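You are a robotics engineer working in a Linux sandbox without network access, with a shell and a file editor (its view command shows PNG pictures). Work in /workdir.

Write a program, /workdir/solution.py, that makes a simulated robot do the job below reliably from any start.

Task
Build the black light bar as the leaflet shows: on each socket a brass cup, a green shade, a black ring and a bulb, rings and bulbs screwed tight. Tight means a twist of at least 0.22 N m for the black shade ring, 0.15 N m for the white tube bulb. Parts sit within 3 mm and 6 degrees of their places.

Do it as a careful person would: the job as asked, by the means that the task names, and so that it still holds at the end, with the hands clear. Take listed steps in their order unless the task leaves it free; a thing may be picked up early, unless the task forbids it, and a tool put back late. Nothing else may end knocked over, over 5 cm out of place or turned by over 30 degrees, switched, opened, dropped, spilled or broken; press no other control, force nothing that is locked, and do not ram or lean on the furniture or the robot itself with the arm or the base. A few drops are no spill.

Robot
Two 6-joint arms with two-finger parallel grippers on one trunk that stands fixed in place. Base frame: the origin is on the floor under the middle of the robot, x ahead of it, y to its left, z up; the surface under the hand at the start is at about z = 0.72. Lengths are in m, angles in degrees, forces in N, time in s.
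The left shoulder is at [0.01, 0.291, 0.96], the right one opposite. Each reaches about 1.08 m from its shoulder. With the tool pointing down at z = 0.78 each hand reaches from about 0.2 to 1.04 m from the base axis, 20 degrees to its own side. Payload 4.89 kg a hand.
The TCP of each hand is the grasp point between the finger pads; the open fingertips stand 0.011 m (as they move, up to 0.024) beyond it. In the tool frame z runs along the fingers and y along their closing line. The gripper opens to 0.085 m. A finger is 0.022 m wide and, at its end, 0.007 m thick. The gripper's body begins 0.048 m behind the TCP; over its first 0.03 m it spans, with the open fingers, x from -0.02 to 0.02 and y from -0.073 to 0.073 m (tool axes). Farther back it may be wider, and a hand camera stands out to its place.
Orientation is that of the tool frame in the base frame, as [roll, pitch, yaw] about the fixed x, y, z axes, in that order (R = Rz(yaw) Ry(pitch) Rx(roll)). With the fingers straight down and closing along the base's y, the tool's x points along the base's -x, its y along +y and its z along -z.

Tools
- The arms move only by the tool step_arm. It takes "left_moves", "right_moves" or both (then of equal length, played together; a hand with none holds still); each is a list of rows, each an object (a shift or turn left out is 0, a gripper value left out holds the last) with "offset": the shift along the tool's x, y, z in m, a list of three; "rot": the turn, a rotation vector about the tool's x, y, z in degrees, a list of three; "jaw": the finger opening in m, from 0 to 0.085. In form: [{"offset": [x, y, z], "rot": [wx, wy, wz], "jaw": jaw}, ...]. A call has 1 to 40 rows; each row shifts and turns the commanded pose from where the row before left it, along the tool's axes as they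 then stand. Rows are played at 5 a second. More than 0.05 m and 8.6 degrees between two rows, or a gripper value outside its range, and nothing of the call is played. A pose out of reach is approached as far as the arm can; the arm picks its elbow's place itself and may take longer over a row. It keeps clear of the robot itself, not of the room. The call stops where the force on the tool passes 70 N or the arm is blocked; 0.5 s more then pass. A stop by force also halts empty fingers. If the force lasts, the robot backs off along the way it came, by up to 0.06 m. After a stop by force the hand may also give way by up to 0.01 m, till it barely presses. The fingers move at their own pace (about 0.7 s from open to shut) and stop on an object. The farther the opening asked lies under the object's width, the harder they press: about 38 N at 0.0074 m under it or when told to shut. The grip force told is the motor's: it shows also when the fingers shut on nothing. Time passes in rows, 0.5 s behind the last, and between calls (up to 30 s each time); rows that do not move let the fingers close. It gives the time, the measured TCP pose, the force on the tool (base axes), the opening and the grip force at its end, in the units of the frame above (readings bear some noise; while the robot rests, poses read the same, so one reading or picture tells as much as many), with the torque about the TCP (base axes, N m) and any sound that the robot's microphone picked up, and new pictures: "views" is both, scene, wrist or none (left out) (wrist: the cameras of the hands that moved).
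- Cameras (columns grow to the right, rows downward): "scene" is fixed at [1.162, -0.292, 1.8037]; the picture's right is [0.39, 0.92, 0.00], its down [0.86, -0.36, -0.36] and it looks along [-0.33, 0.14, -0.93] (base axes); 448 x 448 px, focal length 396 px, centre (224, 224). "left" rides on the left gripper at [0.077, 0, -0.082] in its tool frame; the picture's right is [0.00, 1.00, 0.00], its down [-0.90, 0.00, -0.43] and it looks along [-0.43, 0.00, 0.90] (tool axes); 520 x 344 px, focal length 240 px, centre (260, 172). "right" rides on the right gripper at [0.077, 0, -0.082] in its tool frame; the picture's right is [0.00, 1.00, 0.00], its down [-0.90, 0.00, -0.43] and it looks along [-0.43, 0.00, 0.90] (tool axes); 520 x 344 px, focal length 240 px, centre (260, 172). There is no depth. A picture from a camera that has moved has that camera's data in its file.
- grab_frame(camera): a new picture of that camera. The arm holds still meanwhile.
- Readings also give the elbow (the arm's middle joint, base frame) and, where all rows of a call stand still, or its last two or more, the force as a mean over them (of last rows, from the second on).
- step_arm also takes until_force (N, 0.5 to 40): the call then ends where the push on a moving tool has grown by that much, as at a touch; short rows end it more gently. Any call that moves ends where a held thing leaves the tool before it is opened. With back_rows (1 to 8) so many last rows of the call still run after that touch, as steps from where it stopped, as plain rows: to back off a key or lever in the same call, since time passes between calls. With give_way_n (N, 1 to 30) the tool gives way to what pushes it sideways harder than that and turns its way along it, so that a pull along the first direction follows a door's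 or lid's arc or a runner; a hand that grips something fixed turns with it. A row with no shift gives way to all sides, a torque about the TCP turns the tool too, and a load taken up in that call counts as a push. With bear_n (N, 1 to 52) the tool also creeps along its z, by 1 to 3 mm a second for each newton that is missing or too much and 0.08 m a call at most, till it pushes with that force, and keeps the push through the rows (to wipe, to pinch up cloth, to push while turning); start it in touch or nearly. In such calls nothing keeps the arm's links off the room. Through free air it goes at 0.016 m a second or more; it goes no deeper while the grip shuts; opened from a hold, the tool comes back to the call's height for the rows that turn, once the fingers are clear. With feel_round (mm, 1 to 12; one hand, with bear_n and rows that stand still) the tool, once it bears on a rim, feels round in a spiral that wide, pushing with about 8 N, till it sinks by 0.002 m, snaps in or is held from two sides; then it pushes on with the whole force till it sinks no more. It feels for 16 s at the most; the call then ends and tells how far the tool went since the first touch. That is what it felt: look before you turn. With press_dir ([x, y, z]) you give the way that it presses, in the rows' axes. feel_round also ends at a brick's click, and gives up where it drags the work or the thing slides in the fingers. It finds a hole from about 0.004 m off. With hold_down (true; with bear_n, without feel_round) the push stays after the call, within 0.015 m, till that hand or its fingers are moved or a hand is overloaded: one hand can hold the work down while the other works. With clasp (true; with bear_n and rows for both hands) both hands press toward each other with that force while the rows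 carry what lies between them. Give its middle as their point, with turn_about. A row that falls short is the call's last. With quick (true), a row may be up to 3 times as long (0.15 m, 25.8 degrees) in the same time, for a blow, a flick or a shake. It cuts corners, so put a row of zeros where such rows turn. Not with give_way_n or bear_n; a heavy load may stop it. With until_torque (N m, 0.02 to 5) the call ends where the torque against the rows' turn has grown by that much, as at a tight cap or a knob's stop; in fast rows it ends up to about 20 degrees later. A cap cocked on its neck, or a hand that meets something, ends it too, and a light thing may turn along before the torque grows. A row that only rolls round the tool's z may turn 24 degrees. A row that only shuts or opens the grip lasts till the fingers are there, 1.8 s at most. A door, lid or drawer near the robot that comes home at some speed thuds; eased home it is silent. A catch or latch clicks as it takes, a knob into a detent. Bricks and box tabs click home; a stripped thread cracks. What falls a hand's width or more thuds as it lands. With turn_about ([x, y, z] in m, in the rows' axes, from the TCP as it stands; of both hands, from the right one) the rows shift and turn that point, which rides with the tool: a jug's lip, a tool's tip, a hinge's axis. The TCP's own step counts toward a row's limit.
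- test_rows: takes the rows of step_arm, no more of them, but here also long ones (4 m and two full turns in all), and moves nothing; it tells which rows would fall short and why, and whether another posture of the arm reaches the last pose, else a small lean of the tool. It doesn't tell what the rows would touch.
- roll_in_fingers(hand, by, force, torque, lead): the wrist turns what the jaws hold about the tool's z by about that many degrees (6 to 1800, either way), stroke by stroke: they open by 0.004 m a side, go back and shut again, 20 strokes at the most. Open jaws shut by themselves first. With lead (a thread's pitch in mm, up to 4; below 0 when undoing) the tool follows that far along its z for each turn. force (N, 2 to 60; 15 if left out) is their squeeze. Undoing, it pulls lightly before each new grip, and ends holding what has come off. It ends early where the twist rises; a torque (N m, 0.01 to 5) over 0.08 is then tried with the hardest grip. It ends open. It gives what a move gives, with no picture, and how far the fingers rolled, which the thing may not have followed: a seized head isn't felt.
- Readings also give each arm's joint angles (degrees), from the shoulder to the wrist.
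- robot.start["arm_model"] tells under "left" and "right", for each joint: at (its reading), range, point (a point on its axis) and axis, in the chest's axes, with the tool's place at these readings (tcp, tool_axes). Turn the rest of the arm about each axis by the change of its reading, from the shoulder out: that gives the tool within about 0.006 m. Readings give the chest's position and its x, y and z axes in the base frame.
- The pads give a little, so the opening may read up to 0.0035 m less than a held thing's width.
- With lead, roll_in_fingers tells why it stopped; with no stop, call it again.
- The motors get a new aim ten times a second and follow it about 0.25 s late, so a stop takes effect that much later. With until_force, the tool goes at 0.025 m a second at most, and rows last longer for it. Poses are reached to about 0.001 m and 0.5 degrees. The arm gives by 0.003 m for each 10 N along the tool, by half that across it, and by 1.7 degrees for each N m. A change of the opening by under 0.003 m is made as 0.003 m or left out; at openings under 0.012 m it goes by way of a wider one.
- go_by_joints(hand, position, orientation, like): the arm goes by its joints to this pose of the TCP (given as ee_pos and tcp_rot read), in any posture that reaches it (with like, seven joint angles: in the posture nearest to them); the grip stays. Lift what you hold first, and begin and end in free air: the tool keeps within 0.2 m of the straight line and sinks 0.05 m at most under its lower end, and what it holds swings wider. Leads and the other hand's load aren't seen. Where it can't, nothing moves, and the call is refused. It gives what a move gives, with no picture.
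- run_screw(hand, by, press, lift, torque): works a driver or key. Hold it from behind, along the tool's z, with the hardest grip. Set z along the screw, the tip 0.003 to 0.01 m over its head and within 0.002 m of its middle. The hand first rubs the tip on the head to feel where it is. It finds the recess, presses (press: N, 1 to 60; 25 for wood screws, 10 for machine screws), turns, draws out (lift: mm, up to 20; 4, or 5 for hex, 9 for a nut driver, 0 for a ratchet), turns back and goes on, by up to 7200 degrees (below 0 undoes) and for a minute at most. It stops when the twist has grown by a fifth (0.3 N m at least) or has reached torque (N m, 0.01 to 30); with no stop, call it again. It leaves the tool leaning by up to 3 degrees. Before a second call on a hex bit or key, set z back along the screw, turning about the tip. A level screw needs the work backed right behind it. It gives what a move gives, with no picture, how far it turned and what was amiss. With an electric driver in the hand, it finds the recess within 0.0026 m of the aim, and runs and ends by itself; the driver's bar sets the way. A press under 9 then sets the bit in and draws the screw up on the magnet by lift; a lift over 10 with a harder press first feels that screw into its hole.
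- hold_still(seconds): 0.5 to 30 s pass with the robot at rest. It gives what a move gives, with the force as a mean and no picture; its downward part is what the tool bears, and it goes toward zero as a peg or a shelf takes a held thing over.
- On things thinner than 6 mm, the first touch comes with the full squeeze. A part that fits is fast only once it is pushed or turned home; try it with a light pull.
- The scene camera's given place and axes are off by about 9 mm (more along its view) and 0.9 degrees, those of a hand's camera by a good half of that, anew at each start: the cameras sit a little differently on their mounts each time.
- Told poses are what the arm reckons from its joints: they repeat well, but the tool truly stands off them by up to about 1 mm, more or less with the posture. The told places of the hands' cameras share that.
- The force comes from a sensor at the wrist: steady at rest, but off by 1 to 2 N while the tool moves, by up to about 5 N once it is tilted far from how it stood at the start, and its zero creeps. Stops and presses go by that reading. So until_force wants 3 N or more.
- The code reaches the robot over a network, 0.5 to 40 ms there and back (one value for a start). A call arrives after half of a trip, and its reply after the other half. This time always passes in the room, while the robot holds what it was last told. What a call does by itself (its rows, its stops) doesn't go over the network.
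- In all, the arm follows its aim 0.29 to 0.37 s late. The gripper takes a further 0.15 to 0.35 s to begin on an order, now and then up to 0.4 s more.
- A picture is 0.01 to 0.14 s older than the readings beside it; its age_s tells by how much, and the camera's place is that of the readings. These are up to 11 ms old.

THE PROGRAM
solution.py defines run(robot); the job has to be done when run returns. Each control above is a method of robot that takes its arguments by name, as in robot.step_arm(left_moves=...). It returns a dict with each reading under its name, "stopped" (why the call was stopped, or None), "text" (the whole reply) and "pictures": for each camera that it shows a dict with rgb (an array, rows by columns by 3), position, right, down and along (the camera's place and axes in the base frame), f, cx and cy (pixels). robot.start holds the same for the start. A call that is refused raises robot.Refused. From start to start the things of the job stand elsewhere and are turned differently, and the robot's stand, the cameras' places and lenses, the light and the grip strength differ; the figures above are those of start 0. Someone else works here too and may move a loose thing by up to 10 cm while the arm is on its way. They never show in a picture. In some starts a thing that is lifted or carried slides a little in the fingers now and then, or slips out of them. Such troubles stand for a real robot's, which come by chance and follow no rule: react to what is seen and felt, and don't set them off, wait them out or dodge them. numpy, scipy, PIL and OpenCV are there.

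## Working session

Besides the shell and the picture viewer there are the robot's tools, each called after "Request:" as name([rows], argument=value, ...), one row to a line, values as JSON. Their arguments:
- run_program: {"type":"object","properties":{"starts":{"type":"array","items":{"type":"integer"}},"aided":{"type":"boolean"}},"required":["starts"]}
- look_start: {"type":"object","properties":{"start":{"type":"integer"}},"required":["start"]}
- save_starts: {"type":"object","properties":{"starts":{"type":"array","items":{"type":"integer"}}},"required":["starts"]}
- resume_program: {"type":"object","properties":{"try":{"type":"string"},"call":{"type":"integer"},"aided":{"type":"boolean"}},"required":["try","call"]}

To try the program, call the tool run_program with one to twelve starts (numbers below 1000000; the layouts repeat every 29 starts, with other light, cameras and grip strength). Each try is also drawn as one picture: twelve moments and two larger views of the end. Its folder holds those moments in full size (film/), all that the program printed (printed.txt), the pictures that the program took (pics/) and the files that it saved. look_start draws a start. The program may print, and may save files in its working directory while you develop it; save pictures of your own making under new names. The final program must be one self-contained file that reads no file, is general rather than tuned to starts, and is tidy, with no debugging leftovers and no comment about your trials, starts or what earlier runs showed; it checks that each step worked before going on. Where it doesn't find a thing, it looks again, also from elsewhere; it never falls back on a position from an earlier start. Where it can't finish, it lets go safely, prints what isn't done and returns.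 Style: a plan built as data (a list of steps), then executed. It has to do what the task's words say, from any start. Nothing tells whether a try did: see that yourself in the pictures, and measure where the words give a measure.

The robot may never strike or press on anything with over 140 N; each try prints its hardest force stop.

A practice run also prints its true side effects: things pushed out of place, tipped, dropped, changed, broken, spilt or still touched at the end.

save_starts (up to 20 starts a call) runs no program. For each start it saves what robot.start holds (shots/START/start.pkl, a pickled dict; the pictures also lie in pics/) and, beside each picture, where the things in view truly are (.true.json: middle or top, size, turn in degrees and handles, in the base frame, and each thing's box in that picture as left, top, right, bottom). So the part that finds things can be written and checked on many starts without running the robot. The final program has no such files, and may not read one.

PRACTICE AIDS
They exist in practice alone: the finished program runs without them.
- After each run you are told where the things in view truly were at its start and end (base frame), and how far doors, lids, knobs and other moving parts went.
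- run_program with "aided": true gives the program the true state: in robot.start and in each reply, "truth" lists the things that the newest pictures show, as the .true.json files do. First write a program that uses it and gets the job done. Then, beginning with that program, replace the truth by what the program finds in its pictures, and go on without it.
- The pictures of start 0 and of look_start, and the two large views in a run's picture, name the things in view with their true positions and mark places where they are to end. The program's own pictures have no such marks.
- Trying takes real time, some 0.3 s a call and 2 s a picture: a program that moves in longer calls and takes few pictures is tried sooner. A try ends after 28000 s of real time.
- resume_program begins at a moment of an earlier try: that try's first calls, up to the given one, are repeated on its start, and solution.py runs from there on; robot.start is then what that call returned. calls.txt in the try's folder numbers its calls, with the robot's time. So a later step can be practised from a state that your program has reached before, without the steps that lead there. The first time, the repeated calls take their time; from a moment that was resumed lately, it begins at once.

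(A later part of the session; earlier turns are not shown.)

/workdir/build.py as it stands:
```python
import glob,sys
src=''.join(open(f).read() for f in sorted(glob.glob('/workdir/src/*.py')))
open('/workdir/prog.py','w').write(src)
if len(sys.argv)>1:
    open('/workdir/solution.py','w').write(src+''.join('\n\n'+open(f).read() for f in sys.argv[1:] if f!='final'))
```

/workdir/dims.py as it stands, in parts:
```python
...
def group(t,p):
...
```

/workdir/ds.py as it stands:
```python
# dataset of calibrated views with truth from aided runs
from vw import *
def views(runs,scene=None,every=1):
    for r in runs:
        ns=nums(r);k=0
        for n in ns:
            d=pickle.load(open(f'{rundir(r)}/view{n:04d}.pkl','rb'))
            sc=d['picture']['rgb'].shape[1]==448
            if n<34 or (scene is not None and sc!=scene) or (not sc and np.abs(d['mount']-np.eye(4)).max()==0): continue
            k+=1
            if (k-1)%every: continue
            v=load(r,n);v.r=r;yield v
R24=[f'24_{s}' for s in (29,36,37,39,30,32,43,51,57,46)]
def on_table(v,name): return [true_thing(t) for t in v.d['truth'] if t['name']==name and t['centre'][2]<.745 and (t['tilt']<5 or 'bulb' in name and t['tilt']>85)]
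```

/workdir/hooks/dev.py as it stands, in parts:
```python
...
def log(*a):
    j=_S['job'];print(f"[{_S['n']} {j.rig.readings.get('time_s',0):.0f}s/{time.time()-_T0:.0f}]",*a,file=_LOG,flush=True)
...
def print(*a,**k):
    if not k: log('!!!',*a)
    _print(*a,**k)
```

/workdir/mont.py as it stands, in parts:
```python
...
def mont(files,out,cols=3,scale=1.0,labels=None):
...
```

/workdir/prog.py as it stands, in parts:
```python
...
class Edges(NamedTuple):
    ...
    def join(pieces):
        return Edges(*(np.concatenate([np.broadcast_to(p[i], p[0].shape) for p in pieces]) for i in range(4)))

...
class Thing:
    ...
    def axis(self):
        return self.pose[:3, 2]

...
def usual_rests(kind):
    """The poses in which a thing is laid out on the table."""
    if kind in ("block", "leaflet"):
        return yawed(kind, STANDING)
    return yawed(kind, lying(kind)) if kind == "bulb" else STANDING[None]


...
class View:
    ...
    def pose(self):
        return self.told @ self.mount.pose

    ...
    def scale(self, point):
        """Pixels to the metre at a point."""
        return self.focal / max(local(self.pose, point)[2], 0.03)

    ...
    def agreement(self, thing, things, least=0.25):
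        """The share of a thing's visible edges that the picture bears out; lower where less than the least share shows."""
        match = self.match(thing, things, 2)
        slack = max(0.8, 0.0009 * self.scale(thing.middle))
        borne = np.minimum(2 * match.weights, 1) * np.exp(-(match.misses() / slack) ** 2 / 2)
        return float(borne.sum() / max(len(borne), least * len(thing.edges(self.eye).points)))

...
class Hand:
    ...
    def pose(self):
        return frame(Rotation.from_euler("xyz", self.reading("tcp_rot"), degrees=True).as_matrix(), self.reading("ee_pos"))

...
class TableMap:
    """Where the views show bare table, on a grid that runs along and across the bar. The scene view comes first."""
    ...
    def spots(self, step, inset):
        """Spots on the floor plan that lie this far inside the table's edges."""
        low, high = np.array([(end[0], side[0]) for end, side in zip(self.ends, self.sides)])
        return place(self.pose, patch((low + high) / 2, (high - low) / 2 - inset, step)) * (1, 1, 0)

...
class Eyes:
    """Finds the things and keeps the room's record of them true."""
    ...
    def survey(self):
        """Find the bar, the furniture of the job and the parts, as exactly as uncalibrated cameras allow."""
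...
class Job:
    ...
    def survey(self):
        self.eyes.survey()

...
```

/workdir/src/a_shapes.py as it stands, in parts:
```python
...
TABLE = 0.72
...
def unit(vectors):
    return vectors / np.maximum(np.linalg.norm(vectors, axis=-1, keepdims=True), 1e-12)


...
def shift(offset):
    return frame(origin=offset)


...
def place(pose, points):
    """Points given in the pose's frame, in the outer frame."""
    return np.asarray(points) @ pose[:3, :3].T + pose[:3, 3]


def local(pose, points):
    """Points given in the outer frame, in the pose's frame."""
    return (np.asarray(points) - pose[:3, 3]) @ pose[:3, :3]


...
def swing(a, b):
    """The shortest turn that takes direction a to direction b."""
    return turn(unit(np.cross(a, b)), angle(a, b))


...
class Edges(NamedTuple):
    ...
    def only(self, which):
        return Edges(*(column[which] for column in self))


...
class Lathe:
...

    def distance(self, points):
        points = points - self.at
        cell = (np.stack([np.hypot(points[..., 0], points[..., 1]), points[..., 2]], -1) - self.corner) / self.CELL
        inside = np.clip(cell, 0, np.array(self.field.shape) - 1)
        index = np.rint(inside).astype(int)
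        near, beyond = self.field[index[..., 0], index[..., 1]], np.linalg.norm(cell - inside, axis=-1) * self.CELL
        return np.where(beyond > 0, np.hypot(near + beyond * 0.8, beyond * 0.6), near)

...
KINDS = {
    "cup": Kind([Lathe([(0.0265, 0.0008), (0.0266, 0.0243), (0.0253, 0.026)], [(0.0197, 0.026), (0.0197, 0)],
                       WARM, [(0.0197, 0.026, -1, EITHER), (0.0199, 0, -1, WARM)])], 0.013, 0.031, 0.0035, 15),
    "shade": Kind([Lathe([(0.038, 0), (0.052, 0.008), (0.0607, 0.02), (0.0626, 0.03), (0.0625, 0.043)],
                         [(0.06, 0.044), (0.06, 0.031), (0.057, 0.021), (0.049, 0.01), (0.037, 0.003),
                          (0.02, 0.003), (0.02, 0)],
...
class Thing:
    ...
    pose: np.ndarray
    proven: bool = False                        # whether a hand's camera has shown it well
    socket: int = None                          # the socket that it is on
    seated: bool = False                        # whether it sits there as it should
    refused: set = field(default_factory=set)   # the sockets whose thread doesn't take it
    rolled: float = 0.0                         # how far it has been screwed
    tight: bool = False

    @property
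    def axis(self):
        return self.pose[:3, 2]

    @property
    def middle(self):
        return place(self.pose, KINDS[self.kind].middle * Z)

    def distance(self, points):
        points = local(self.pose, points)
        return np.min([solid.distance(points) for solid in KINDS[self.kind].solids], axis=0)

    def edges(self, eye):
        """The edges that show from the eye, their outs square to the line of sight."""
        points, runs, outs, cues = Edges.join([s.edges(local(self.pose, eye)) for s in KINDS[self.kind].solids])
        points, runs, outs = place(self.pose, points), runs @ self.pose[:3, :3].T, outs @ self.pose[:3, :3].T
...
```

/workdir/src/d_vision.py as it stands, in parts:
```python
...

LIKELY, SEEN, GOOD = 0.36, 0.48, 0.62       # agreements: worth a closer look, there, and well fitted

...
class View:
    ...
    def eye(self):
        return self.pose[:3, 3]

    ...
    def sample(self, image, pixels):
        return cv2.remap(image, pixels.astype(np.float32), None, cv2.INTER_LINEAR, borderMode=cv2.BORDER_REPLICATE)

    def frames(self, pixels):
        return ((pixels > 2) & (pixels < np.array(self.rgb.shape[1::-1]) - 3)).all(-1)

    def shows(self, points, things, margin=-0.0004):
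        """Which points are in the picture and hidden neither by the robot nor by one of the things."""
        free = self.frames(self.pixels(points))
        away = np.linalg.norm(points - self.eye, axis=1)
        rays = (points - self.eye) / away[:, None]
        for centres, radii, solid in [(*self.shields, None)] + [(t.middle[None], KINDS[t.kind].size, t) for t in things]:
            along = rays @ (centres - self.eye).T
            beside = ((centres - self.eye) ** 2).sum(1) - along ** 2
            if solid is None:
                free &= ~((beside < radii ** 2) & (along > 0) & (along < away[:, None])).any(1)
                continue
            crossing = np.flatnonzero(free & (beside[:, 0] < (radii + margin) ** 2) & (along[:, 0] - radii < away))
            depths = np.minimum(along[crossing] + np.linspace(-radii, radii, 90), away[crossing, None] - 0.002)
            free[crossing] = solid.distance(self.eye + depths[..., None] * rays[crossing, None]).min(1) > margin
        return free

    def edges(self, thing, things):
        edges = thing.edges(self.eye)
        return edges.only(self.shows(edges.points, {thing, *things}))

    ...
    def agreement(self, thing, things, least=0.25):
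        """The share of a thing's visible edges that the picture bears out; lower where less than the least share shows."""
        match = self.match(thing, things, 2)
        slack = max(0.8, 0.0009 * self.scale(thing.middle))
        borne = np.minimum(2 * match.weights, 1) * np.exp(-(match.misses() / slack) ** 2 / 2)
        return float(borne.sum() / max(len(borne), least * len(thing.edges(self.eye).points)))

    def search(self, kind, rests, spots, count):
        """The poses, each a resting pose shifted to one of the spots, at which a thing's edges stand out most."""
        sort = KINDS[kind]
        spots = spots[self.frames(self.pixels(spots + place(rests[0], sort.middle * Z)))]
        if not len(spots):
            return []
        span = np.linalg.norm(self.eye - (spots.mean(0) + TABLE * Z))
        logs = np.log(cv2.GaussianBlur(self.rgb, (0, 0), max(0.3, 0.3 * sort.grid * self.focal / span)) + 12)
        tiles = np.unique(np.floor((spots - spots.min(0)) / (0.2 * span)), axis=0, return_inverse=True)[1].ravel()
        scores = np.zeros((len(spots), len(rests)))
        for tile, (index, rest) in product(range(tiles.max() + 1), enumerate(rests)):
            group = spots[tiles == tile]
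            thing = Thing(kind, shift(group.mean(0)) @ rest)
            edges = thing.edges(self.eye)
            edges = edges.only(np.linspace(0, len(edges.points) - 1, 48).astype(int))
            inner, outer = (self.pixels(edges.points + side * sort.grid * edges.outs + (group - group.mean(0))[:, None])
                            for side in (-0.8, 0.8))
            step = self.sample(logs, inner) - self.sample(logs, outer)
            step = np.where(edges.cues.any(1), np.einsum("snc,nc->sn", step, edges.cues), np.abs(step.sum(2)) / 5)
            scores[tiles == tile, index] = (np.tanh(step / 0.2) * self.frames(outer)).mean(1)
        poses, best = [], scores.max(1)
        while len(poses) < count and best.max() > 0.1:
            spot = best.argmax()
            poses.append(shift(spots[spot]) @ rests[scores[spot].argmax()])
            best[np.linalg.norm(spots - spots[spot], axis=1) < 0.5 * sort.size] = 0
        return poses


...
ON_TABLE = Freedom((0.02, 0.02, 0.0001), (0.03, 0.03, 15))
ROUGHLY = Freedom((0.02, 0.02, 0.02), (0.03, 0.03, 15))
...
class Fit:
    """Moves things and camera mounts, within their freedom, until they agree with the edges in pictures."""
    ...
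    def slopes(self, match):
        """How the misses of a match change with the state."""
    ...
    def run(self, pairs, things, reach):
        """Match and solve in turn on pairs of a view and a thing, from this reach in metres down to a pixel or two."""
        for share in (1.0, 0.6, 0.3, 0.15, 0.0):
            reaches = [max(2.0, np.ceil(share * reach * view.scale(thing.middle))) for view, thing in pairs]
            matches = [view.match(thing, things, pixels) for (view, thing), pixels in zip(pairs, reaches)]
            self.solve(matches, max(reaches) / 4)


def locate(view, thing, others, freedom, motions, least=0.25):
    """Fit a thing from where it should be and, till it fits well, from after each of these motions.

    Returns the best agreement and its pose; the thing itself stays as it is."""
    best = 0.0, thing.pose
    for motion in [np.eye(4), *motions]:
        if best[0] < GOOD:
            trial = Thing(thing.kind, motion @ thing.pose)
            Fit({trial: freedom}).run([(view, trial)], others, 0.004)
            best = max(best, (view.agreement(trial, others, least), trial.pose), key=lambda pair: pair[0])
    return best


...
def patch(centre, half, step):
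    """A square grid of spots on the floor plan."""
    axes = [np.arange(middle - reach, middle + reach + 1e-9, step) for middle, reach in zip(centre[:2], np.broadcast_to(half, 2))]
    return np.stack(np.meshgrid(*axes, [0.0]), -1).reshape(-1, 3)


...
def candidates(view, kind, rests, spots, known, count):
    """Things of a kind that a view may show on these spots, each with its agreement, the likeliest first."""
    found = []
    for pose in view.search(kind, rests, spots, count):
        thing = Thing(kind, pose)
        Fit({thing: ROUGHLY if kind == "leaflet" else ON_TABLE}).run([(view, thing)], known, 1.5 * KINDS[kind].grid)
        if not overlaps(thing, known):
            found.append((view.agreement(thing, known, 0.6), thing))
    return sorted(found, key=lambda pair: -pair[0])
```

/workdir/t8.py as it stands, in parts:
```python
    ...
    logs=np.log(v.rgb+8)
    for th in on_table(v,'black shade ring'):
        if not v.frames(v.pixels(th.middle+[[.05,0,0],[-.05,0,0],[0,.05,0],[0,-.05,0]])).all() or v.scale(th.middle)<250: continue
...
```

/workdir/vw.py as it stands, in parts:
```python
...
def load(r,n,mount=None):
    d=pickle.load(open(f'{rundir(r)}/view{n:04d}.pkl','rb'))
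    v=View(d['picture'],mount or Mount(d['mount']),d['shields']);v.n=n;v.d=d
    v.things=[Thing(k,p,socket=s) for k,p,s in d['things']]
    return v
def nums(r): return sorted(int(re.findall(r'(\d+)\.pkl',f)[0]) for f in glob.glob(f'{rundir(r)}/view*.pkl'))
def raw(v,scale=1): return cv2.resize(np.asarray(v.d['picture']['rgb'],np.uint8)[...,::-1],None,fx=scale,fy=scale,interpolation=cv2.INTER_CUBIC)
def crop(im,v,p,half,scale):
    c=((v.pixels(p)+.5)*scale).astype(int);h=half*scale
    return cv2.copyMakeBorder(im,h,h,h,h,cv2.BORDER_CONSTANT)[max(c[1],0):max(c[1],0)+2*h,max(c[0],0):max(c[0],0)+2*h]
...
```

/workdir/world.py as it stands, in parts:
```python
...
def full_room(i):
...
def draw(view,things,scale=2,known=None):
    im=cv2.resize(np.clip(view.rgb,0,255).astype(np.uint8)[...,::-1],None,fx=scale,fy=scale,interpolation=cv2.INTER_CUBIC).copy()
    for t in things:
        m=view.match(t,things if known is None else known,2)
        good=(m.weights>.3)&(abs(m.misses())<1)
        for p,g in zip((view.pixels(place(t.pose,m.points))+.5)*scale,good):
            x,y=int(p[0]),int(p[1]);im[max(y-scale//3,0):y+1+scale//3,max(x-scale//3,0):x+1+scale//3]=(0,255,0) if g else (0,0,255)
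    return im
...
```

```bash
cd /workdir && python3 - <<'EOF'
def sub(f,a,b):
    s=open(f).read();assert s.count(a)==1,(f,a,s.count(a));open(f,'w').write(s.replace(a,b))
f='src/d_vision.py'
sub(f,'''        match = self.match(thing, things, 2)
        slack =''','''        if thing.dim:
            points, tones = self.shading(thing)
            shown = self.shows(points, [other for other in things if other is not thing], 0.002)
            if shown.mean() < least:
                return 0.0
            return float(self.likeness(points[None, shown], tones[shown])[0])
        match = self.match(thing, things, 2)
        slack =''')
sub(f,'''    def search(self, kind, rests, spots, count):''','''    def shading(self, thing):
        """Points on and around a black thing, with the log of the lightness that each should have against bare table."""
        size, ahead = KINDS[thing.kind].size, unit(thing.middle - self.eye)
        disc = patch((0, 0), 1.6 * size, size / 8)
        disc = disc[np.linalg.norm(disc, axis=1) < 1.6 * size]
        rays = unit(place(shift(thing.middle) @ swing(Z, ahead), disc) - self.eye)
        depths = np.linalg.norm(thing.middle - self.eye) + np.linspace(-size, size, 60)
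        along = self.eye + depths[:, None] * rays[:, None]
        inside = thing.distance(along) < 0.0003
        surface = along[np.arange(len(rays)), inside.argmax(1)]
        ground = self.eye + rays * (TABLE - self.eye[2]) / np.minimum(rays[:, 2:], -0.1)
        shadow = -0.75 * np.exp(np.minimum(0.8 * size - np.linalg.norm((ground - thing.middle)[:, :2], axis=1), 0) / 0.009)
        lit = thing.distance(surface + 0.002 * Z) > 0.0007
        hit = inside.any(1)
        return np.where(hit[:, None], surface, ground), np.where(hit, np.where(lit, -0.5, -1.3), shadow)

    def likeness(self, points, tones):
        """How much the picture at each row of points is like these tones of a colourless thing, from 0 to 1."""
        pixels = self.pixels(points)
        logs = np.log(self.sample(self.rgb, pixels) + 8)
        light, tones = logs.mean(2) - logs.mean((1, 2))[:, None], tones - tones.mean()
        contrast = light @ tones / (tones @ tones)
        colour = (logs[..., 0] - logs[..., 2])[:, tones < 0].mean(1)
        return (np.maximum(unit(light) @ unit(tones), 0) ** 3 * np.clip(contrast / 0.5, 0, 1)
                * np.clip((0.3 - colour) / 0.15, 0, 1) * self.frames(pixels).mean(1))

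    def search(self, kind, rests, spots, count):''')
sub(f,'''            edges = thing.edges(self.eye)
            edges = edges.only(np.linspace''','''            if thing.dim:
                points, tones = self.shading(thing)
                scores[tiles == tile, index] = self.likeness(points[::3] + (group - group.mean(0))[:, None], tones[::3])
                continue
            edges = thing.edges(self.eye)
            edges = edges.only(np.linspace''')
sub(f,'''.run([(view, thing)], known, 1.5 * KINDS[kind].grid)''','''.run([(view, thing)], known, (0.6 if thing.dim else 1.5) * KINDS[kind].grid)''')
f='src/a_shapes.py'
sub(f,'''    def distance(self, points):
        points = local(self.pose, points)
        return np.min([solid''','''    @property
    def dim(self):
        """Whether it is a black ring on the table, whose edges are too faint to know it by."""
        return self.kind == "ring" and self.middle[2] < TABLE + 0.03

    def distance(self, points):
        points = local(self.pose, points)
        return np.min([solid''')
EOF
python3 build.py; export OMP_NUM_THREADS=1; time (python3 t9.py ring s 3 & python3 t9.py ring h 3; wait)
```

```text
ring hits 54 miss 2 [('24_43', 291, [0.9, -0.19]), ('24_43', 320, [0.9, -0.19])]
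   obl 49 agree [0.21 0.44 0.56 0.64 0.74] err [ 2.4  3.2  5.8 21. ]
   top 5 agree [0.17 0.17 0.17 0.34 0.72] err [ 1.6 11.9 12.  12. ]
   worst [(0.24, np.float64(21.0), 25, '24_51', 81), (0.17, np.float64(12.0), 11, '24_43', 96), (0.17, np.float64(11.9), 11, '24_43', 40), (0.17, np.float64(12.0), 11, '24_43', 96), (0.17, np.float64(11.9), 11, '24_43', 40), (0.21, np.float64(7.7), 25, '24_51', 37)]
   false [(0.06, '24_39', 220, [0.74, 0.38]), (0.05, '24_46', 40, [0.71, -0.18]), (0.04, '24_43', 96, [0.56, 0.09]), (0.04, '24_43', 40, [0.67, -0.19]), (0.03, '24_57', 88, [0.74, -0.28]), (0.03, '24_57', 40, [0.74, -0.28])]
ring hits 72 miss 0 []
   obl 62 agree [0.25 0.34 0.68 0.77 0.83] err [0.7 1.2 1.8 2.8]
   top 10 agree [0.26 0.31 0.52 0.57 0.64] err [0.8 1.2 3.1 4. ]
   worst [(0.38, np.float64(4.0), 6, '24_46', 42), (0.82, np.float64(2.8), 43, '24_57', 94), (0.69, np.float64(2.0), 19, '24_57', 68), (0.25, np.float64(0.7), 20, '24_43', 305), (0.26, np.float64(0.8), 14, '24_43', 80), (0.27, np.float64(0.7), 21, '24_43', 322)]
   false [(0.17, '24_43', 273, [0.97, -0.02]), (0.13, '24_36', 110, [0.67, -0.16]), (0.13, '24_36', 60, [0.67, -0.16]), (0.1, '24_43', 361, [0.8, 0.64]), (0.08, '24_30', 185, [1.02, -0.18]), (0.07, '24_36', 104, [0.78, -0.03])]
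real	0m57.203s
user	1m22.040s
sys	0m2.430s
```

```bash
cd /workdir && python3 - <<'EOF'
f='src/d_vision.py'
s=open(f).read()
a=s.index("    def shading(self");b=s.index("    def search(self")
s=s[:a]+'''    def shading(self, thing):
        """Points on and around a black thing, and for each how deep in shade it is and whether it catches the light."""
        size, ahead = KINDS[thing.kind].size, unit(thing.middle - self.eye)
        disc = patch((0, 0), 1.5 * size, size / 8)
        disc = disc[np.linalg.norm(disc, axis=1) < 1.5 * size]
        rays = unit(place(shift(thing.middle) @ swing(Z, ahead), disc) - self.eye)
        depths = np.linalg.norm(thing.middle - self.eye) + np.linspace(-size, size, 60)
        along = self.eye + depths[:, None] * rays[:, None]
        inside = thing.distance(along) < 0.0003
        hit, surface = inside.any(1), along[np.arange(len(rays)), inside.argmax(1)]
        lit = hit & (thing.distance(surface + 0.002 * Z) > 0.0007)
        ground = self.eye + rays * (TABLE - self.eye[2]) / np.minimum(rays[:, 2:], -0.1)
        beside = np.maximum(np.linalg.norm((ground - thing.middle)[:, :2], axis=1) - 0.8 * size, 0)
        shade = np.where(hit, np.where(lit, 0.5, WALL), 0.75 * np.exp(-beside / 0.009))
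        return np.where(hit[:, None], surface, ground), np.c_[shade, lit]

    def likeness(self, points, tones):
        """How much the picture at each row of points is like a colourless thing with these tones, from 0 to 1."""
        pixels = self.pixels(points)
        logs = np.log(self.sample(self.rgb, pixels) + 8)
        basis, sizes = np.linalg.qr(np.c_[np.ones(len(tones)), pixels[0], tones])
        shares = logs.mean(2) @ basis
        explained = (shares[:, 3:] ** 2).sum(1) / ((logs.mean(2) ** 2).sum(1) - (shares[:, :3] ** 2).sum(1) + 1e-3)
        contrast = -shares[:, 3] / sizes[3, 3]
        warmth = (logs[..., 0] - logs[..., 2])[:, tones[:, 0] > 0.4].mean(1)
        return explained * np.clip(contrast / 0.5, 0, 1) * np.clip((0.3 - warmth) / 0.15, 0, 1) * self.frames(pixels).mean(1)

'''+s[b:]
s=s.replace("LIKELY, SEEN, GOOD =","import os;WALL=float(os.environ.get('WALL',1.3))\nLIKELY, SEEN, GOOD =")
open(f,'w').write(s)
EOF
python3 build.py; export OMP_NUM_THREADS=1; time (python3 t9.py ring s 3 > o1.txt & python3 t9.py ring h 3; wait; cat o1.txt) | sed 's/np.float64//g'
```

```text
ring hits 72 miss 0 []
   obl 62 agree [0.49 0.65 0.81 0.85 0.89] err [0.7 1.3 2.  4. ]
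   top 10 agree [0.53 0.55 0.59 0.67 0.73] err [2.8 7.3 8.8 9.3]
   worst [(0.65, (9.3), 4, '24_57', 85), (0.53, (8.2), 14, '24_43', 80), (0.59, (8.0), 6, '24_43', 89), (0.49, (4.0), 32, '24_43', 273), (0.53, (8.2), 14, '24_43', 80), (0.57, (0.7), 20, '24_43', 305)]
   false [(0.33, '24_43', 273, [0.97, -0.02]), (0.22, '24_43', 361, [0.9, 0.52]), (0.21, '24_30', 153, [0.91, -0.68]), (0.19, '24_43', 166, [0.94, -0.58]), (0.19, '24_37', 58, [1.04, -0.58]), (0.19, '24_36', 104, [1.07, -0.05])]
ring hits 56 miss 0 []
   obl 49 agree [0.51 0.63 0.74 0.78 0.84] err [2.5 3.5 5.8 8.5]
   top 7 agree [0.44 0.45 0.52 0.56 0.78] err [11.2 12.  12.  12.1]
   worst [(0.48, (12.1), 11, '24_43', 320), (0.56, (12.0), 11, '24_43', 96), (0.57, (11.9), 11, '24_43', 40), (0.44, (11.2), 11, '24_43', 291), (0.48, (12.1), 11, '24_43', 320), (0.51, (8.5), 25, '24_51', 37)]
   false [(0.21, '24_51', 37, [0.82, -0.39]), (0.14, '24_36', 244, [0.82, -0.2]), (0.13, '24_43', 40, [0.66, -0.03]), (0.12, '24_43', 96, [0.67, -0.03]), (0.1, '24_51', 81, [0.72, -0.29]), (0.1, '24_43', 320, [0.62, 0.24])]
real	1m38.092s
user	2m4.630s
sys	0m1.028s
```

```bash
cd /workdir && python3 - <<'EOF'
def sub(f,a,b):
    s=open(f).read();assert s.count(a)==1,(f,a,s.count(a));open(f,'w').write(s.replace(a,b))
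f='src/d_vision.py'
sub(f,'''            points, tones = self.shading(thing)
            shown = self.shows(points, [other for other in things if other is not thing], 0.002)
            if shown.mean() < least:
                return 0.0
            return float(self.likeness(points[None, shown], tones[shown])[0])
''','''            return float(self.likeness(thing, things, np.zeros((1, 3)))[0])
''')
sub(f,'''    def likeness(self, points, tones):
        """How much the picture at each row of points is like a colourless thing with these tones, from 0 to 1."""
        pixels = self.pixels(points)
''','''    def likeness(self, thing, things, offsets, thin=1):
        """How much the picture is like the shading of a black thing that is shifted by each of the offsets, from 0 to 1."""
        points, tones = (column[::thin] for column in self.shading(thing))
        if things:
            shown = self.shows(points, [other for other in things if other is not thing], 0.002)
            if shown.mean() < 0.4:
                return np.zeros(len(offsets))
            points, tones = points[shown], tones[shown]
        pixels = self.pixels(points + offsets[:, None])
''')
sub(f,'''                points, tones = self.shading(thing)
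                scores[tiles == tile, index] = self.likeness(points[::3] + (group - group.mean(0))[:, None], tones[::3])
''','''                scores[tiles == tile, index] = self.likeness(thing, [], group - group.mean(0), thin=3)
''')
sub(f,'''def locate(view,''','''def snap(view, thing, others, freedom, reach):
    """Move a thing to where a view shows it, if that is within reach."""
    if thing.dim:
        for step in (reach / 2, reach / 6, reach / 18):
            offsets = patch((0, 0), 2 * step, step)
            likeness = view.likeness(thing, others, offsets)
            thing.pose = shift(offsets[likeness.argmax()] * (likeness.max() > 0)) @ thing.pose
    if not thing.dim or thing.axis[2] < 0.8:
        Fit({thing: freedom}).run([(view, thing)], others, reach / 3 if thing.dim else reach)


def locate(view,''')
sub(f,'''            Fit({trial: freedom}).run([(view, trial)], others, 0.004)
''','''            snap(view, trial, others, freedom, 0.004)
''')
sub(f,'''        Fit({thing: ROUGHLY if kind == "leaflet" else ON_TABLE}).run([(view, thing)], known, (0.6 if thing.dim else 1.5) * KINDS[kind].grid)''',
'''        snap(view, thing, known, ROUGHLY if kind == "leaflet" else ON_TABLE, 1.5 * KINDS[kind].grid)''')
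EOF
python3 build.py; export OMP_NUM_THREADS=1; time (python3 t9.py ring s 3 > o1.txt & python3 t9.py ring h 3; wait; cat o1.txt) | sed 's/np.float64//g'
```

```text
ring hits 72 miss 0 []
   obl 62 agree [0.57 0.68 0.81 0.86 0.89] err [0.8 1.2 2.  8.9]
   top 10 agree [0.57 0.6  0.65 0.69 0.77] err [1.6 2.2 6.2 8.9]
   worst [(0.57, (8.9), 14, '24_43', 80), (0.66, (8.9), 32, '24_30', 42), (0.67, (3.0), 6, '24_29', 42), (0.57, (0.6), 20, '24_43', 305), (0.57, (8.9), 14, '24_43', 80), (0.58, (0.5), 21, '24_43', 322)]
   false [(0.42, '24_36', 60, [0.68, -0.5]), (0.38, '24_36', 110, [0.68, -0.5]), (0.34, '24_43', 273, [0.97, -0.02]), (0.3, '24_37', 58, [1.04, -0.58]), (0.29, '24_43', 361, [0.8, 0.64]), (0.26, '24_37', 73, [0.81, -0.58])]
ring hits 56 miss 0 []
   obl 49 agree [0.56 0.63 0.76 0.8  0.85] err [1.9 2.4 3.5 3.7]
   top 7 agree [0.52 0.52 0.54 0.57 0.79] err [11.  12.8 14.2 14.3]
   worst [(0.52, (14.3), 11, '24_43', 291), (0.52, (14.2), 11, '24_43', 320), (0.58, (11.4), 11, '24_43', 40), (0.52, (14.3), 11, '24_43', 291), (0.52, (14.2), 11, '24_43', 320), (0.56, (0.9), 13, '24_37', 40)]
   false [(0.3, '24_29', 112, [0.82, -0.29]), (0.24, '24_36', 40, [0.83, -0.2]), (0.23, '24_36', 102, [0.82, -0.2]), (0.22, '24_36', 453, [0.82, -0.2]), (0.22, '24_36', 244, [0.83, -0.2]), (0.2, '24_43', 96, [0.66, -0.19])]
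real	1m37.781s
user	2m3.759s
sys	0m1.347s
```

```bash
cd /workdir && cat > t7.py <<'EOF'
from ds import *
ims=[]
for r,n,p in (('24_43',40,(.897,-.19)),('24_43',80,(.897,-.19)),('24_30',42,None)):
    v=load(r,n);known=[t for t in v.things if t.kind!='ring']
    for t in on_table(v,'black shade ring'):
        if p and np.linalg.norm(t.middle[:2]-p)>.01 or not v.frames(v.pixels(t.middle)): continue
        off=patch((0,0),.015,.001);L=v.likeness(t,known,off)
        print(r,n,t.middle,L[len(L)//2].round(2),L.max().round(2),off[L.argmax()]*1000)
        P,T=v.shading(t);sh=v.shows(P,known,.002)
        im=raw(v,8)
        for q,tt,s in zip((v.pixels(P)+.5)*8,T,sh):
            if s and(tt[1] or tt[0]>1): cv2.circle(im,(int(q[0]),int(q[1])),1,(0,255,0) if tt[1] else (0,0,255),-1)
        h=int(v.scale(t.middle)*.06)
        ims+=[cv2.resize(crop(im,v,t.middle,h,8),(300,300),interpolation=cv2.INTER_AREA),cv2.resize(cv2.applyColorMap((L.reshape(31,31)*255).astype(np.uint8),cv2.COLORMAP_JET),(300,300))]
mont(ims,'v/a.png',4)
EOF
OMP_NUM_THREADS=1 python3 t7.py
```

```text
24_43 40 [ 0.897 -0.19   0.728] 0.18 0.58 [10. -5.  0.]
24_43 80 [ 0.897 -0.19   0.728] 0.43 0.58 [ 3. -2.  0.]
24_30 42 [ 0.925 -0.527  0.728] 0.61 0.67 [-1. -1.  0.]
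24_30 42 [ 0.796 -0.597  0.728] 0.67 0.71 [-2.  0.  0.]
```

View /workdir/v/a.png

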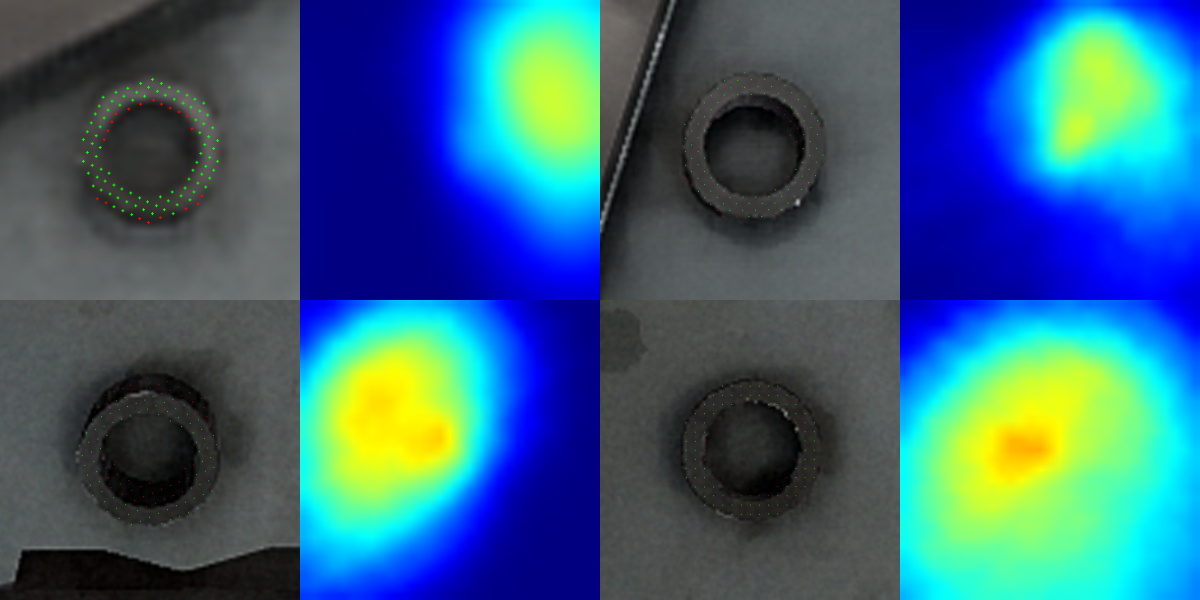

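```bash
cd /workdir && python3 - <<'EOF'
def sub(f,a,b):
    s=open(f).read();assert s.count(a)==1,(f,a,s.count(a));open(f,'w').write(s.replace(a,b))
f='src/d_vision.py'
s=open(f).read()
a=s.index("        basis, sizes = np.linalg.qr");b=s.index("    def search(self")
s=s[:a]+'''        slopes = np.linalg.qr(np.c_[np.ones(len(tones)), pixels[0]])[0]
        light, shades = (rows - rows @ slopes @ slopes.T for rows in (logs.mean(2), tones.T))
        contrast = -light @ shades.T / (shades ** 2).sum(1)
        explained = ((unit(light) @ unit(shades).T) ** 2 * np.clip(contrast / 0.5, 0, 1)).max(1)
        warmth = (logs[..., 0] - logs[..., 2])[:, tones[:, -1] > 0.4].mean(1)
        return explained * np.clip((0.3 - warmth) / 0.15, 0, 1) * self.frames(pixels).mean(1)

'''+s[b:]
open(f,'w').write(s)
sub(f,'''        shade = np.where(hit, np.where(lit, 0.5, WALL), 0.75 * np.exp(-beside / 0.009))
        return np.where(hit[:, None], surface, ground), np.c_[shade, lit]''','''        shade = np.where(hit, WALL, 0.75 * np.exp(-beside / HALO))
        return np.where(hit[:, None], surface, ground), np.where(lit[:, None], (0.1, 0.35, 0.7), shade[:, None])''')
sub(f,"WALL=float(os.environ.get('WALL',1.3))","WALL=float(os.environ.get('WALL',1.3));HALO=float(os.environ.get('HALO',.009));EDGE=int(os.environ.get('EDGE',0))")
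sub(f,"if other is not thing], 0.002)","if other is not thing], 0.006)")
sub(f,"free &= ~((beside < radii ** 2) &","free &= ~((beside < (radii + margin) ** 2) &")
sub(f,"    if not thing.dim or thing.axis[2] < 0.8:\n","    if not thing.dim or thing.axis[2] < 0.8 or EDGE and view.scale(thing.middle)>600:\n")
EOF
python3 build.py; export OMP_NUM_THREADS=1; (python3 t9.py ring s 3 > o1.txt & python3 t9.py ring h 3; wait; cat o1.txt;  EDGE=1 python3 t9.py ring h 3 > o1.txt & WALL=1.7 HALO=.007 python3 t9.py ring h 3; wait; cat o1.txt) | sed 's/np.float64//g'
```

```text
ring hits 72 miss 0 []
   obl 62 agree [0.54 0.7  0.81 0.85 0.89] err [0.8 1.2 2.  3.2]
   top 10 agree [0.56 0.58 0.63 0.67 0.76] err [1.6 2.1 3.  3.1]
   worst [(0.77, (3.2), 19, '24_57', 68), (0.56, (3.1), 14, '24_43', 80), (0.66, (2.8), 6, '24_29', 42), (0.54, (0.8), 20, '24_43', 305), (0.56, (0.5), 21, '24_43', 322), (0.56, (3.1), 14, '24_43', 80)]
   false [(0.32, '24_37', 58, [1.02, -0.58]), (0.31, '24_43', 361, [0.79, 0.64]), (0.3, '24_43', 273, [0.97, -0.02]), (0.3, '24_37', 73, [0.81, -0.58]), (0.3, '24_36', 104, [1.07, -0.05]), (0.27, '24_43', 166, [0.93, -0.58])]
ring hits 56 miss 0 []
   obl 49 agree [0.56 0.62 0.76 0.79 0.85] err [1.9 2.3 3.1 4.9]
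   top 7 agree [0.5  0.5  0.53 0.57 0.76] err [11.4 12.7 14.  14. ]
   worst [(0.5, (14.0), 11, '24_43', 291), (0.5, (14.0), 11, '24_43', 320), (0.58, (11.4), 11, '24_43', 40), (0.5, (14.0), 11, '24_43', 291), (0.5, (14.0), 11, '24_43', 320), (0.56, (3.1), 25, '24_51', 37)]
   false [(0.19, '24_43', 40, [0.66, -0.19]), (0.18, '24_43', 96, [0.66, -0.19]), (0.09, '24_46', 40, [0.71, -0.17]), (0.05, '24_29', 112, [0.64, -0.24]), (0.04, '24_57', 88, [0.74, -0.29]), (0.04, '24_57', 40, [0.74, -0.29])]
ring hits 72 miss 0 []
   obl 62 agree [0.55 0.66 0.79 0.83 0.88] err [0.7 1.2 2.1 3.2]
   top 10 agree [0.55 0.55 0.59 0.64 0.72] err [1.8 2.2 3.7 4.6]
   worst [(0.55, (4.6), 14, '24_43', 80), (0.72, (3.2), 19, '24_57', 68), (0.63, (2.6), 6, '24_29', 42), (0.55, (1.0), 6, '24_46', 42), (0.55, (4.6), 14, '24_43', 80), (0.55, (0.6), 20, '24_43', 305)]
   false [(0.19, '24_43', 361, [0.79, 0.64]), (0.19, '24_43', 273, [0.97, -0.02]), (0.19, '24_37', 58, [1.02, -0.58]), (0.17, '24_36', 110, [0.67, -0.16]), (0.17, '24_36', 104, [1.07, -0.05]), (0.17, '24_36', 54, [1.07, -0.05])]
ring hits 72 miss 0 []
   obl 62 agree [0.55 0.69 0.81 0.84 0.9 ] err [0.7 1.2 1.8 2.7]
   top 10 agree [0.51 0.54 0.61 0.66 0.73] err [1.  1.5 2.8 3.5]
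   worst [(0.63, (3.5), 6, '24_29', 42), (0.87, (2.7), 43, '24_57', 94), (0.76, (2.0), 19, '24_57', 68), (0.51, (0.8), 14, '24_43', 80), (0.55, (0.7), 20, '24_43', 305), (0.56, (0.7), 21, '24_43', 322)]
   false [(0.33, '24_43', 361, [0.87, 0.63]), (0.31, '24_36', 104, [1.07, -0.05]), (0.3, '24_37', 73, [0.81, -0.58]), (0.3, '24_37', 58, [1.02, -0.59]), (0.29, '24_43', 273, [0.97, -0.02]), (0.25, '24_36', 54, [1.07, -0.05])]
```

```bash
cd /workdir && python3 - <<'EOF'
def sub(f,a,b):
    s=open(f).read();assert s.count(a)==1,(f,a,s.count(a));open(f,'w').write(s.replace(a,b))
f='src/d_vision.py'
sub(f,"import os;WALL=float(os.environ.get('WALL',1.3));HALO=float(os.environ.get('HALO',.009));EDGE=int(os.environ.get('EDGE',0))\n","")
sub(f,"np.where(hit, WALL, 0.75 * np.exp(-beside / HALO))","np.where(hit, 1.5, 0.75 * np.exp(-beside / 0.008))")
sub(f," or EDGE and view.scale(thing.middle)>600:"," or view.scale(thing.middle) > 600:")
sub(f,'''"""Points on and around a black thing, and for each how deep in shade it is and whether it catches the light."""''','''"""Points on and around a black thing, and how dark each is, as a log, for three amounts of gloss on its top."""''')
EOF
python3 build.py; cat > t7.py <<'EOF'
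from ds import *
ns=nums('24_54');print(ns);vs=[load('24_54',n) for n in ns[:3]]
print([(t.kind,t.middle.round(3)) for t in load('24_54',ns[3]).things])
v=load('24_54',ns[3]);th=v.things;vs[0].mount=v.mount
tm=TableMap(vs,th[0],th);print(tm.sides,tm.ends)
for w in vs:
    f=candidates(w,'block',usual_rests('block'),tm.spots(.01,.03),th,6);print([(round(a,2),x.middle.round(3)) for a,x in f])
    f=candidates(w,'block',usual_rests('block'),patch((.78,.14),.03,.01),th,2);print('  near',[(round(a,2),x.middle.round(3)) for a,x in f])
    if w is vs[0]: best=[x for a,x in f][:1]
mont([draw(vs[0],th+best,2),raw(vs[1]),raw(vs[2])],'v/a.png',3)
EOF
OMP_NUM_THREADS=1 python3 t7.py
```

```text
[5, 6, 7, 8, 9, 10, 11, 12, 13, 14, 15, 16, 17, 18, 19]
[('bar', array([ 0.845, -0.162,  0.757])), ('leaflet', array([ 0.476, -0.207,  0.853]))]
[(np.float64(-0.185), True), (np.float64(0.495), True)] [(np.float64(-0.485), True), (np.float64(0.8), False)]
[(0.75, array([0.775, 0.137, 0.732])), (0.46, array([0.86 , 0.138, 0.732])), (0.45, array([0.69 , 0.136, 0.732])), (0.21, array([ 0.716, -0.438,  0.732])), (0.21, array([ 0.644, -0.483,  0.732])), (0.18, array([ 0.659, -0.398,  0.732]))]
  near [(0.75, array([0.775, 0.137, 0.732]))]
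[(0.35, array([0.856, 0.522, 0.732])), (0.26, array([0.764, 0.146, 0.732])), (0.26, array([0.775, 0.442, 0.732])), (0.25, array([0.759, 0.533, 0.732])), (0.25, array([0.832, 0.395, 0.732])), (0.19, array([0.665, 0.462, 0.732]))]
  near [(0.26, array([0.764, 0.146, 0.732]))]
[(0.64, array([0.77 , 0.132, 0.732])), (0.22, array([ 0.804, -0.412,  0.732])), (0.21, array([ 0.715, -0.434,  0.732])), (0.18, array([ 0.641, -0.472,  0.732]))]
  near [(0.62, array([0.77 , 0.131, 0.732]))]
```

View /workdir/v/a.png

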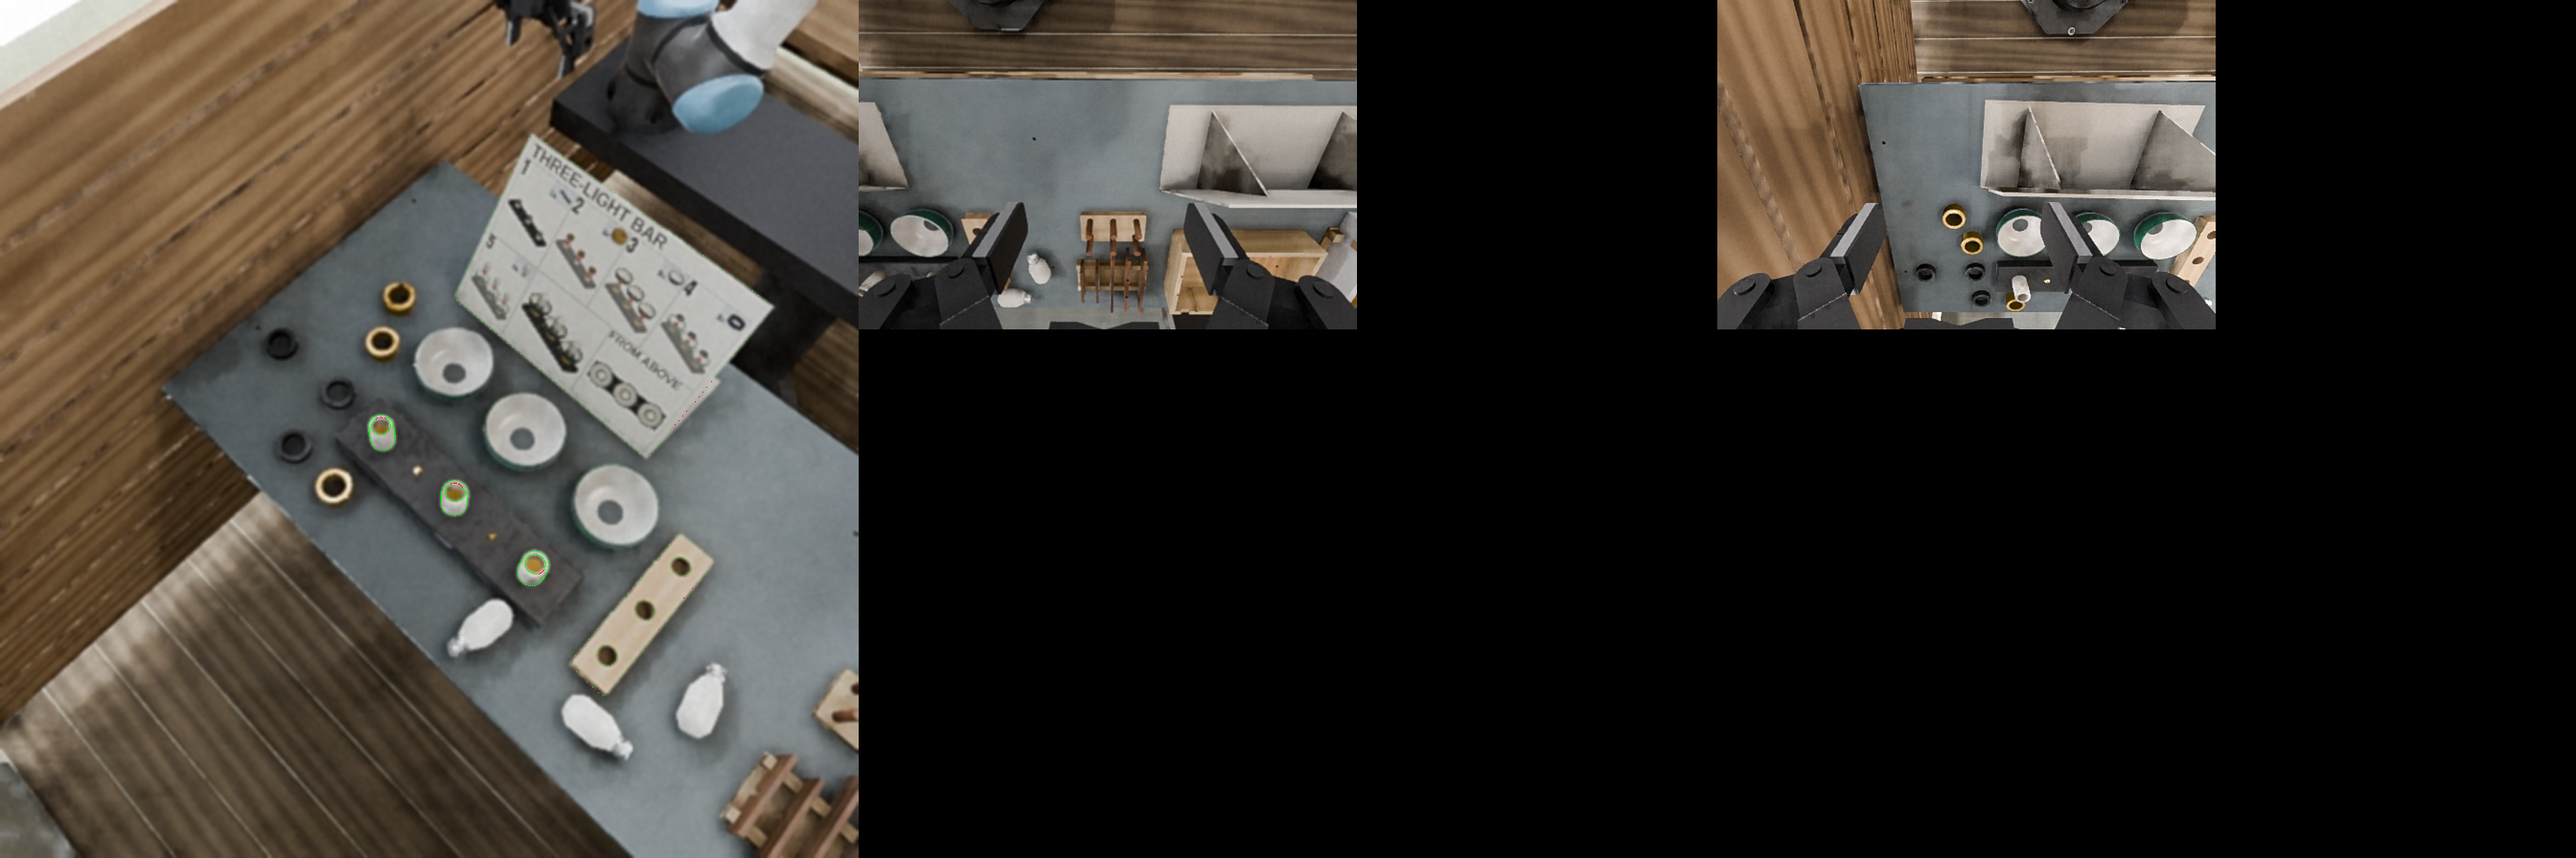

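```bash
cd /workdir && cat > replay.py <<'EOF'
# replay Eyes.survey on the first three views of runs
from ds import *
import time
def eyes_of(r):
    ns=nums(r);ds=[load(r,n) for n in ns[:3]]
    room=full_room(int(r.split('_')[1])%29);true=list(room.things);room.things=[];room.bounds=[]
    class H:
        def __init__(s,v): s.v=v;s.mount=v.mount
        def look(s): return s.v
    e=Eyes(None,room,[H(v) for v in ds[1:]]);ds[0].mount=e.mount;e.overview=lambda:ds[0]
    return e,true
if __name__=='__main__':
  for r in sys.argv[1:]:
    e,true=eyes_of(r);t0=time.time()
    try: e.survey();msg=''
    except Trouble as t: msg=str(t)
    err=lambda t:min(np.linalg.norm(t.middle-x.middle) for x in true if x.kind==t.kind)*1000
    print(r,f'{time.time()-t0:.0f}s',msg,' '.join(f'{t.kind}:{e.views[0].agreement(t,e.room.things):.2f}/{err(t):.0f}' for t in e.room.things))
    print('    ',[round(float(x[0]),2) for x in e.table.sides+e.table.ends],[(round(float(b.pose[1,3]-np.sign(b.pose[1,3])*.5),2),float(b.half[2])) for b in e.room.bounds])
EOF
OMP_NUM_THREADS=1 python3 replay.py 24_54 24_35; grep -v "refit\|mount" runs/024_start35/log.txt | sed 's/np.float64//g' | cut -c1-250 | head -8
```

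```text
24_54 12s  bar:0.84/3 leaflet:0.90/4 block:0.76/4 shade:0.79/3 shade:0.73/3 shade:0.70/2 bulb:0.85/4 bulb:0.77/5 bulb:0.77/4 cup:0.79/2 cup:0.79/2 cup:0.74/2 ring:0.78/2 ring:0.73/1 ring:0.70/2
     [-0.18, 0.51, -0.48, 0.8] [(-0.68, 2.0), (0.35, 0.1), (0.52, 0.3)]
24_35 12s  bar:0.88/5 leaflet:0.96/4 block:0.86/5 shade:0.79/6 shade:0.75/7 shade:0.73/6 bulb:0.80/4 bulb:0.81/4 bulb:0.77/5 cup:0.75/5 cup:0.70/5 cup:0.70/7 ring:0.80/7 ring:0.79/7 ring:0.78/8
     [-0.17, 0.52, -0.48, 0.8] [(0.63, 2.0), (-0.41, 0.1), (-0.58, 0.3)]
[0 0s/0] move the arms out of the view
[4 11s/3] find the bar and the parts
[7 13s/87] calibrate the cameras
[18 76s/178]     step_arm {} stopped in row 25 (left hand): the arm was blocked (forearm on something outside) [0.5085, 0.328, 0.9811] [164.1, -36.2, -73.3] F [-0.8, -2.3, -0.1] jaw 0.0853 {'the left forearm leant on something, up to 68 N': '', 'hard
[18 76s/178] !!! Trouble with 'calibrate the cameras': the left arm stopped: stopped in row 25 (left hand): the arm was blocked (forearm on something outside); the commanded pose is now the measured one.
[30 131s/267]     step_arm {} stopped in row 25 (left hand): the arm was blocked (forearm on something outside) [0.5095, 0.3173, 0.9806] [164.4, -36.5, -72.8] F [-0.7, -1.4, -0.3] jaw 0.0853 {'the left forearm leant on something, up to 54 N': '', 'ha
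[30 131s/267] !!! Trouble with 'calibrate the cameras': the left arm stopped: stopped in row 25 (left hand): the arm was blocked (forearm on something outside); the commanded pose is now the measured one.
[42 186s/352]     step_arm {} stopped in row 25 (left hand): the arm was blocked (forearm on something outside) [0.51, 0.3173, 0.9788] [164.4, -36.4, -73.2] F [-0.1, -1.0, -0.1] jaw 0.0853 {'the left forearm leant on something, up to 56 N': '', 'hard
```

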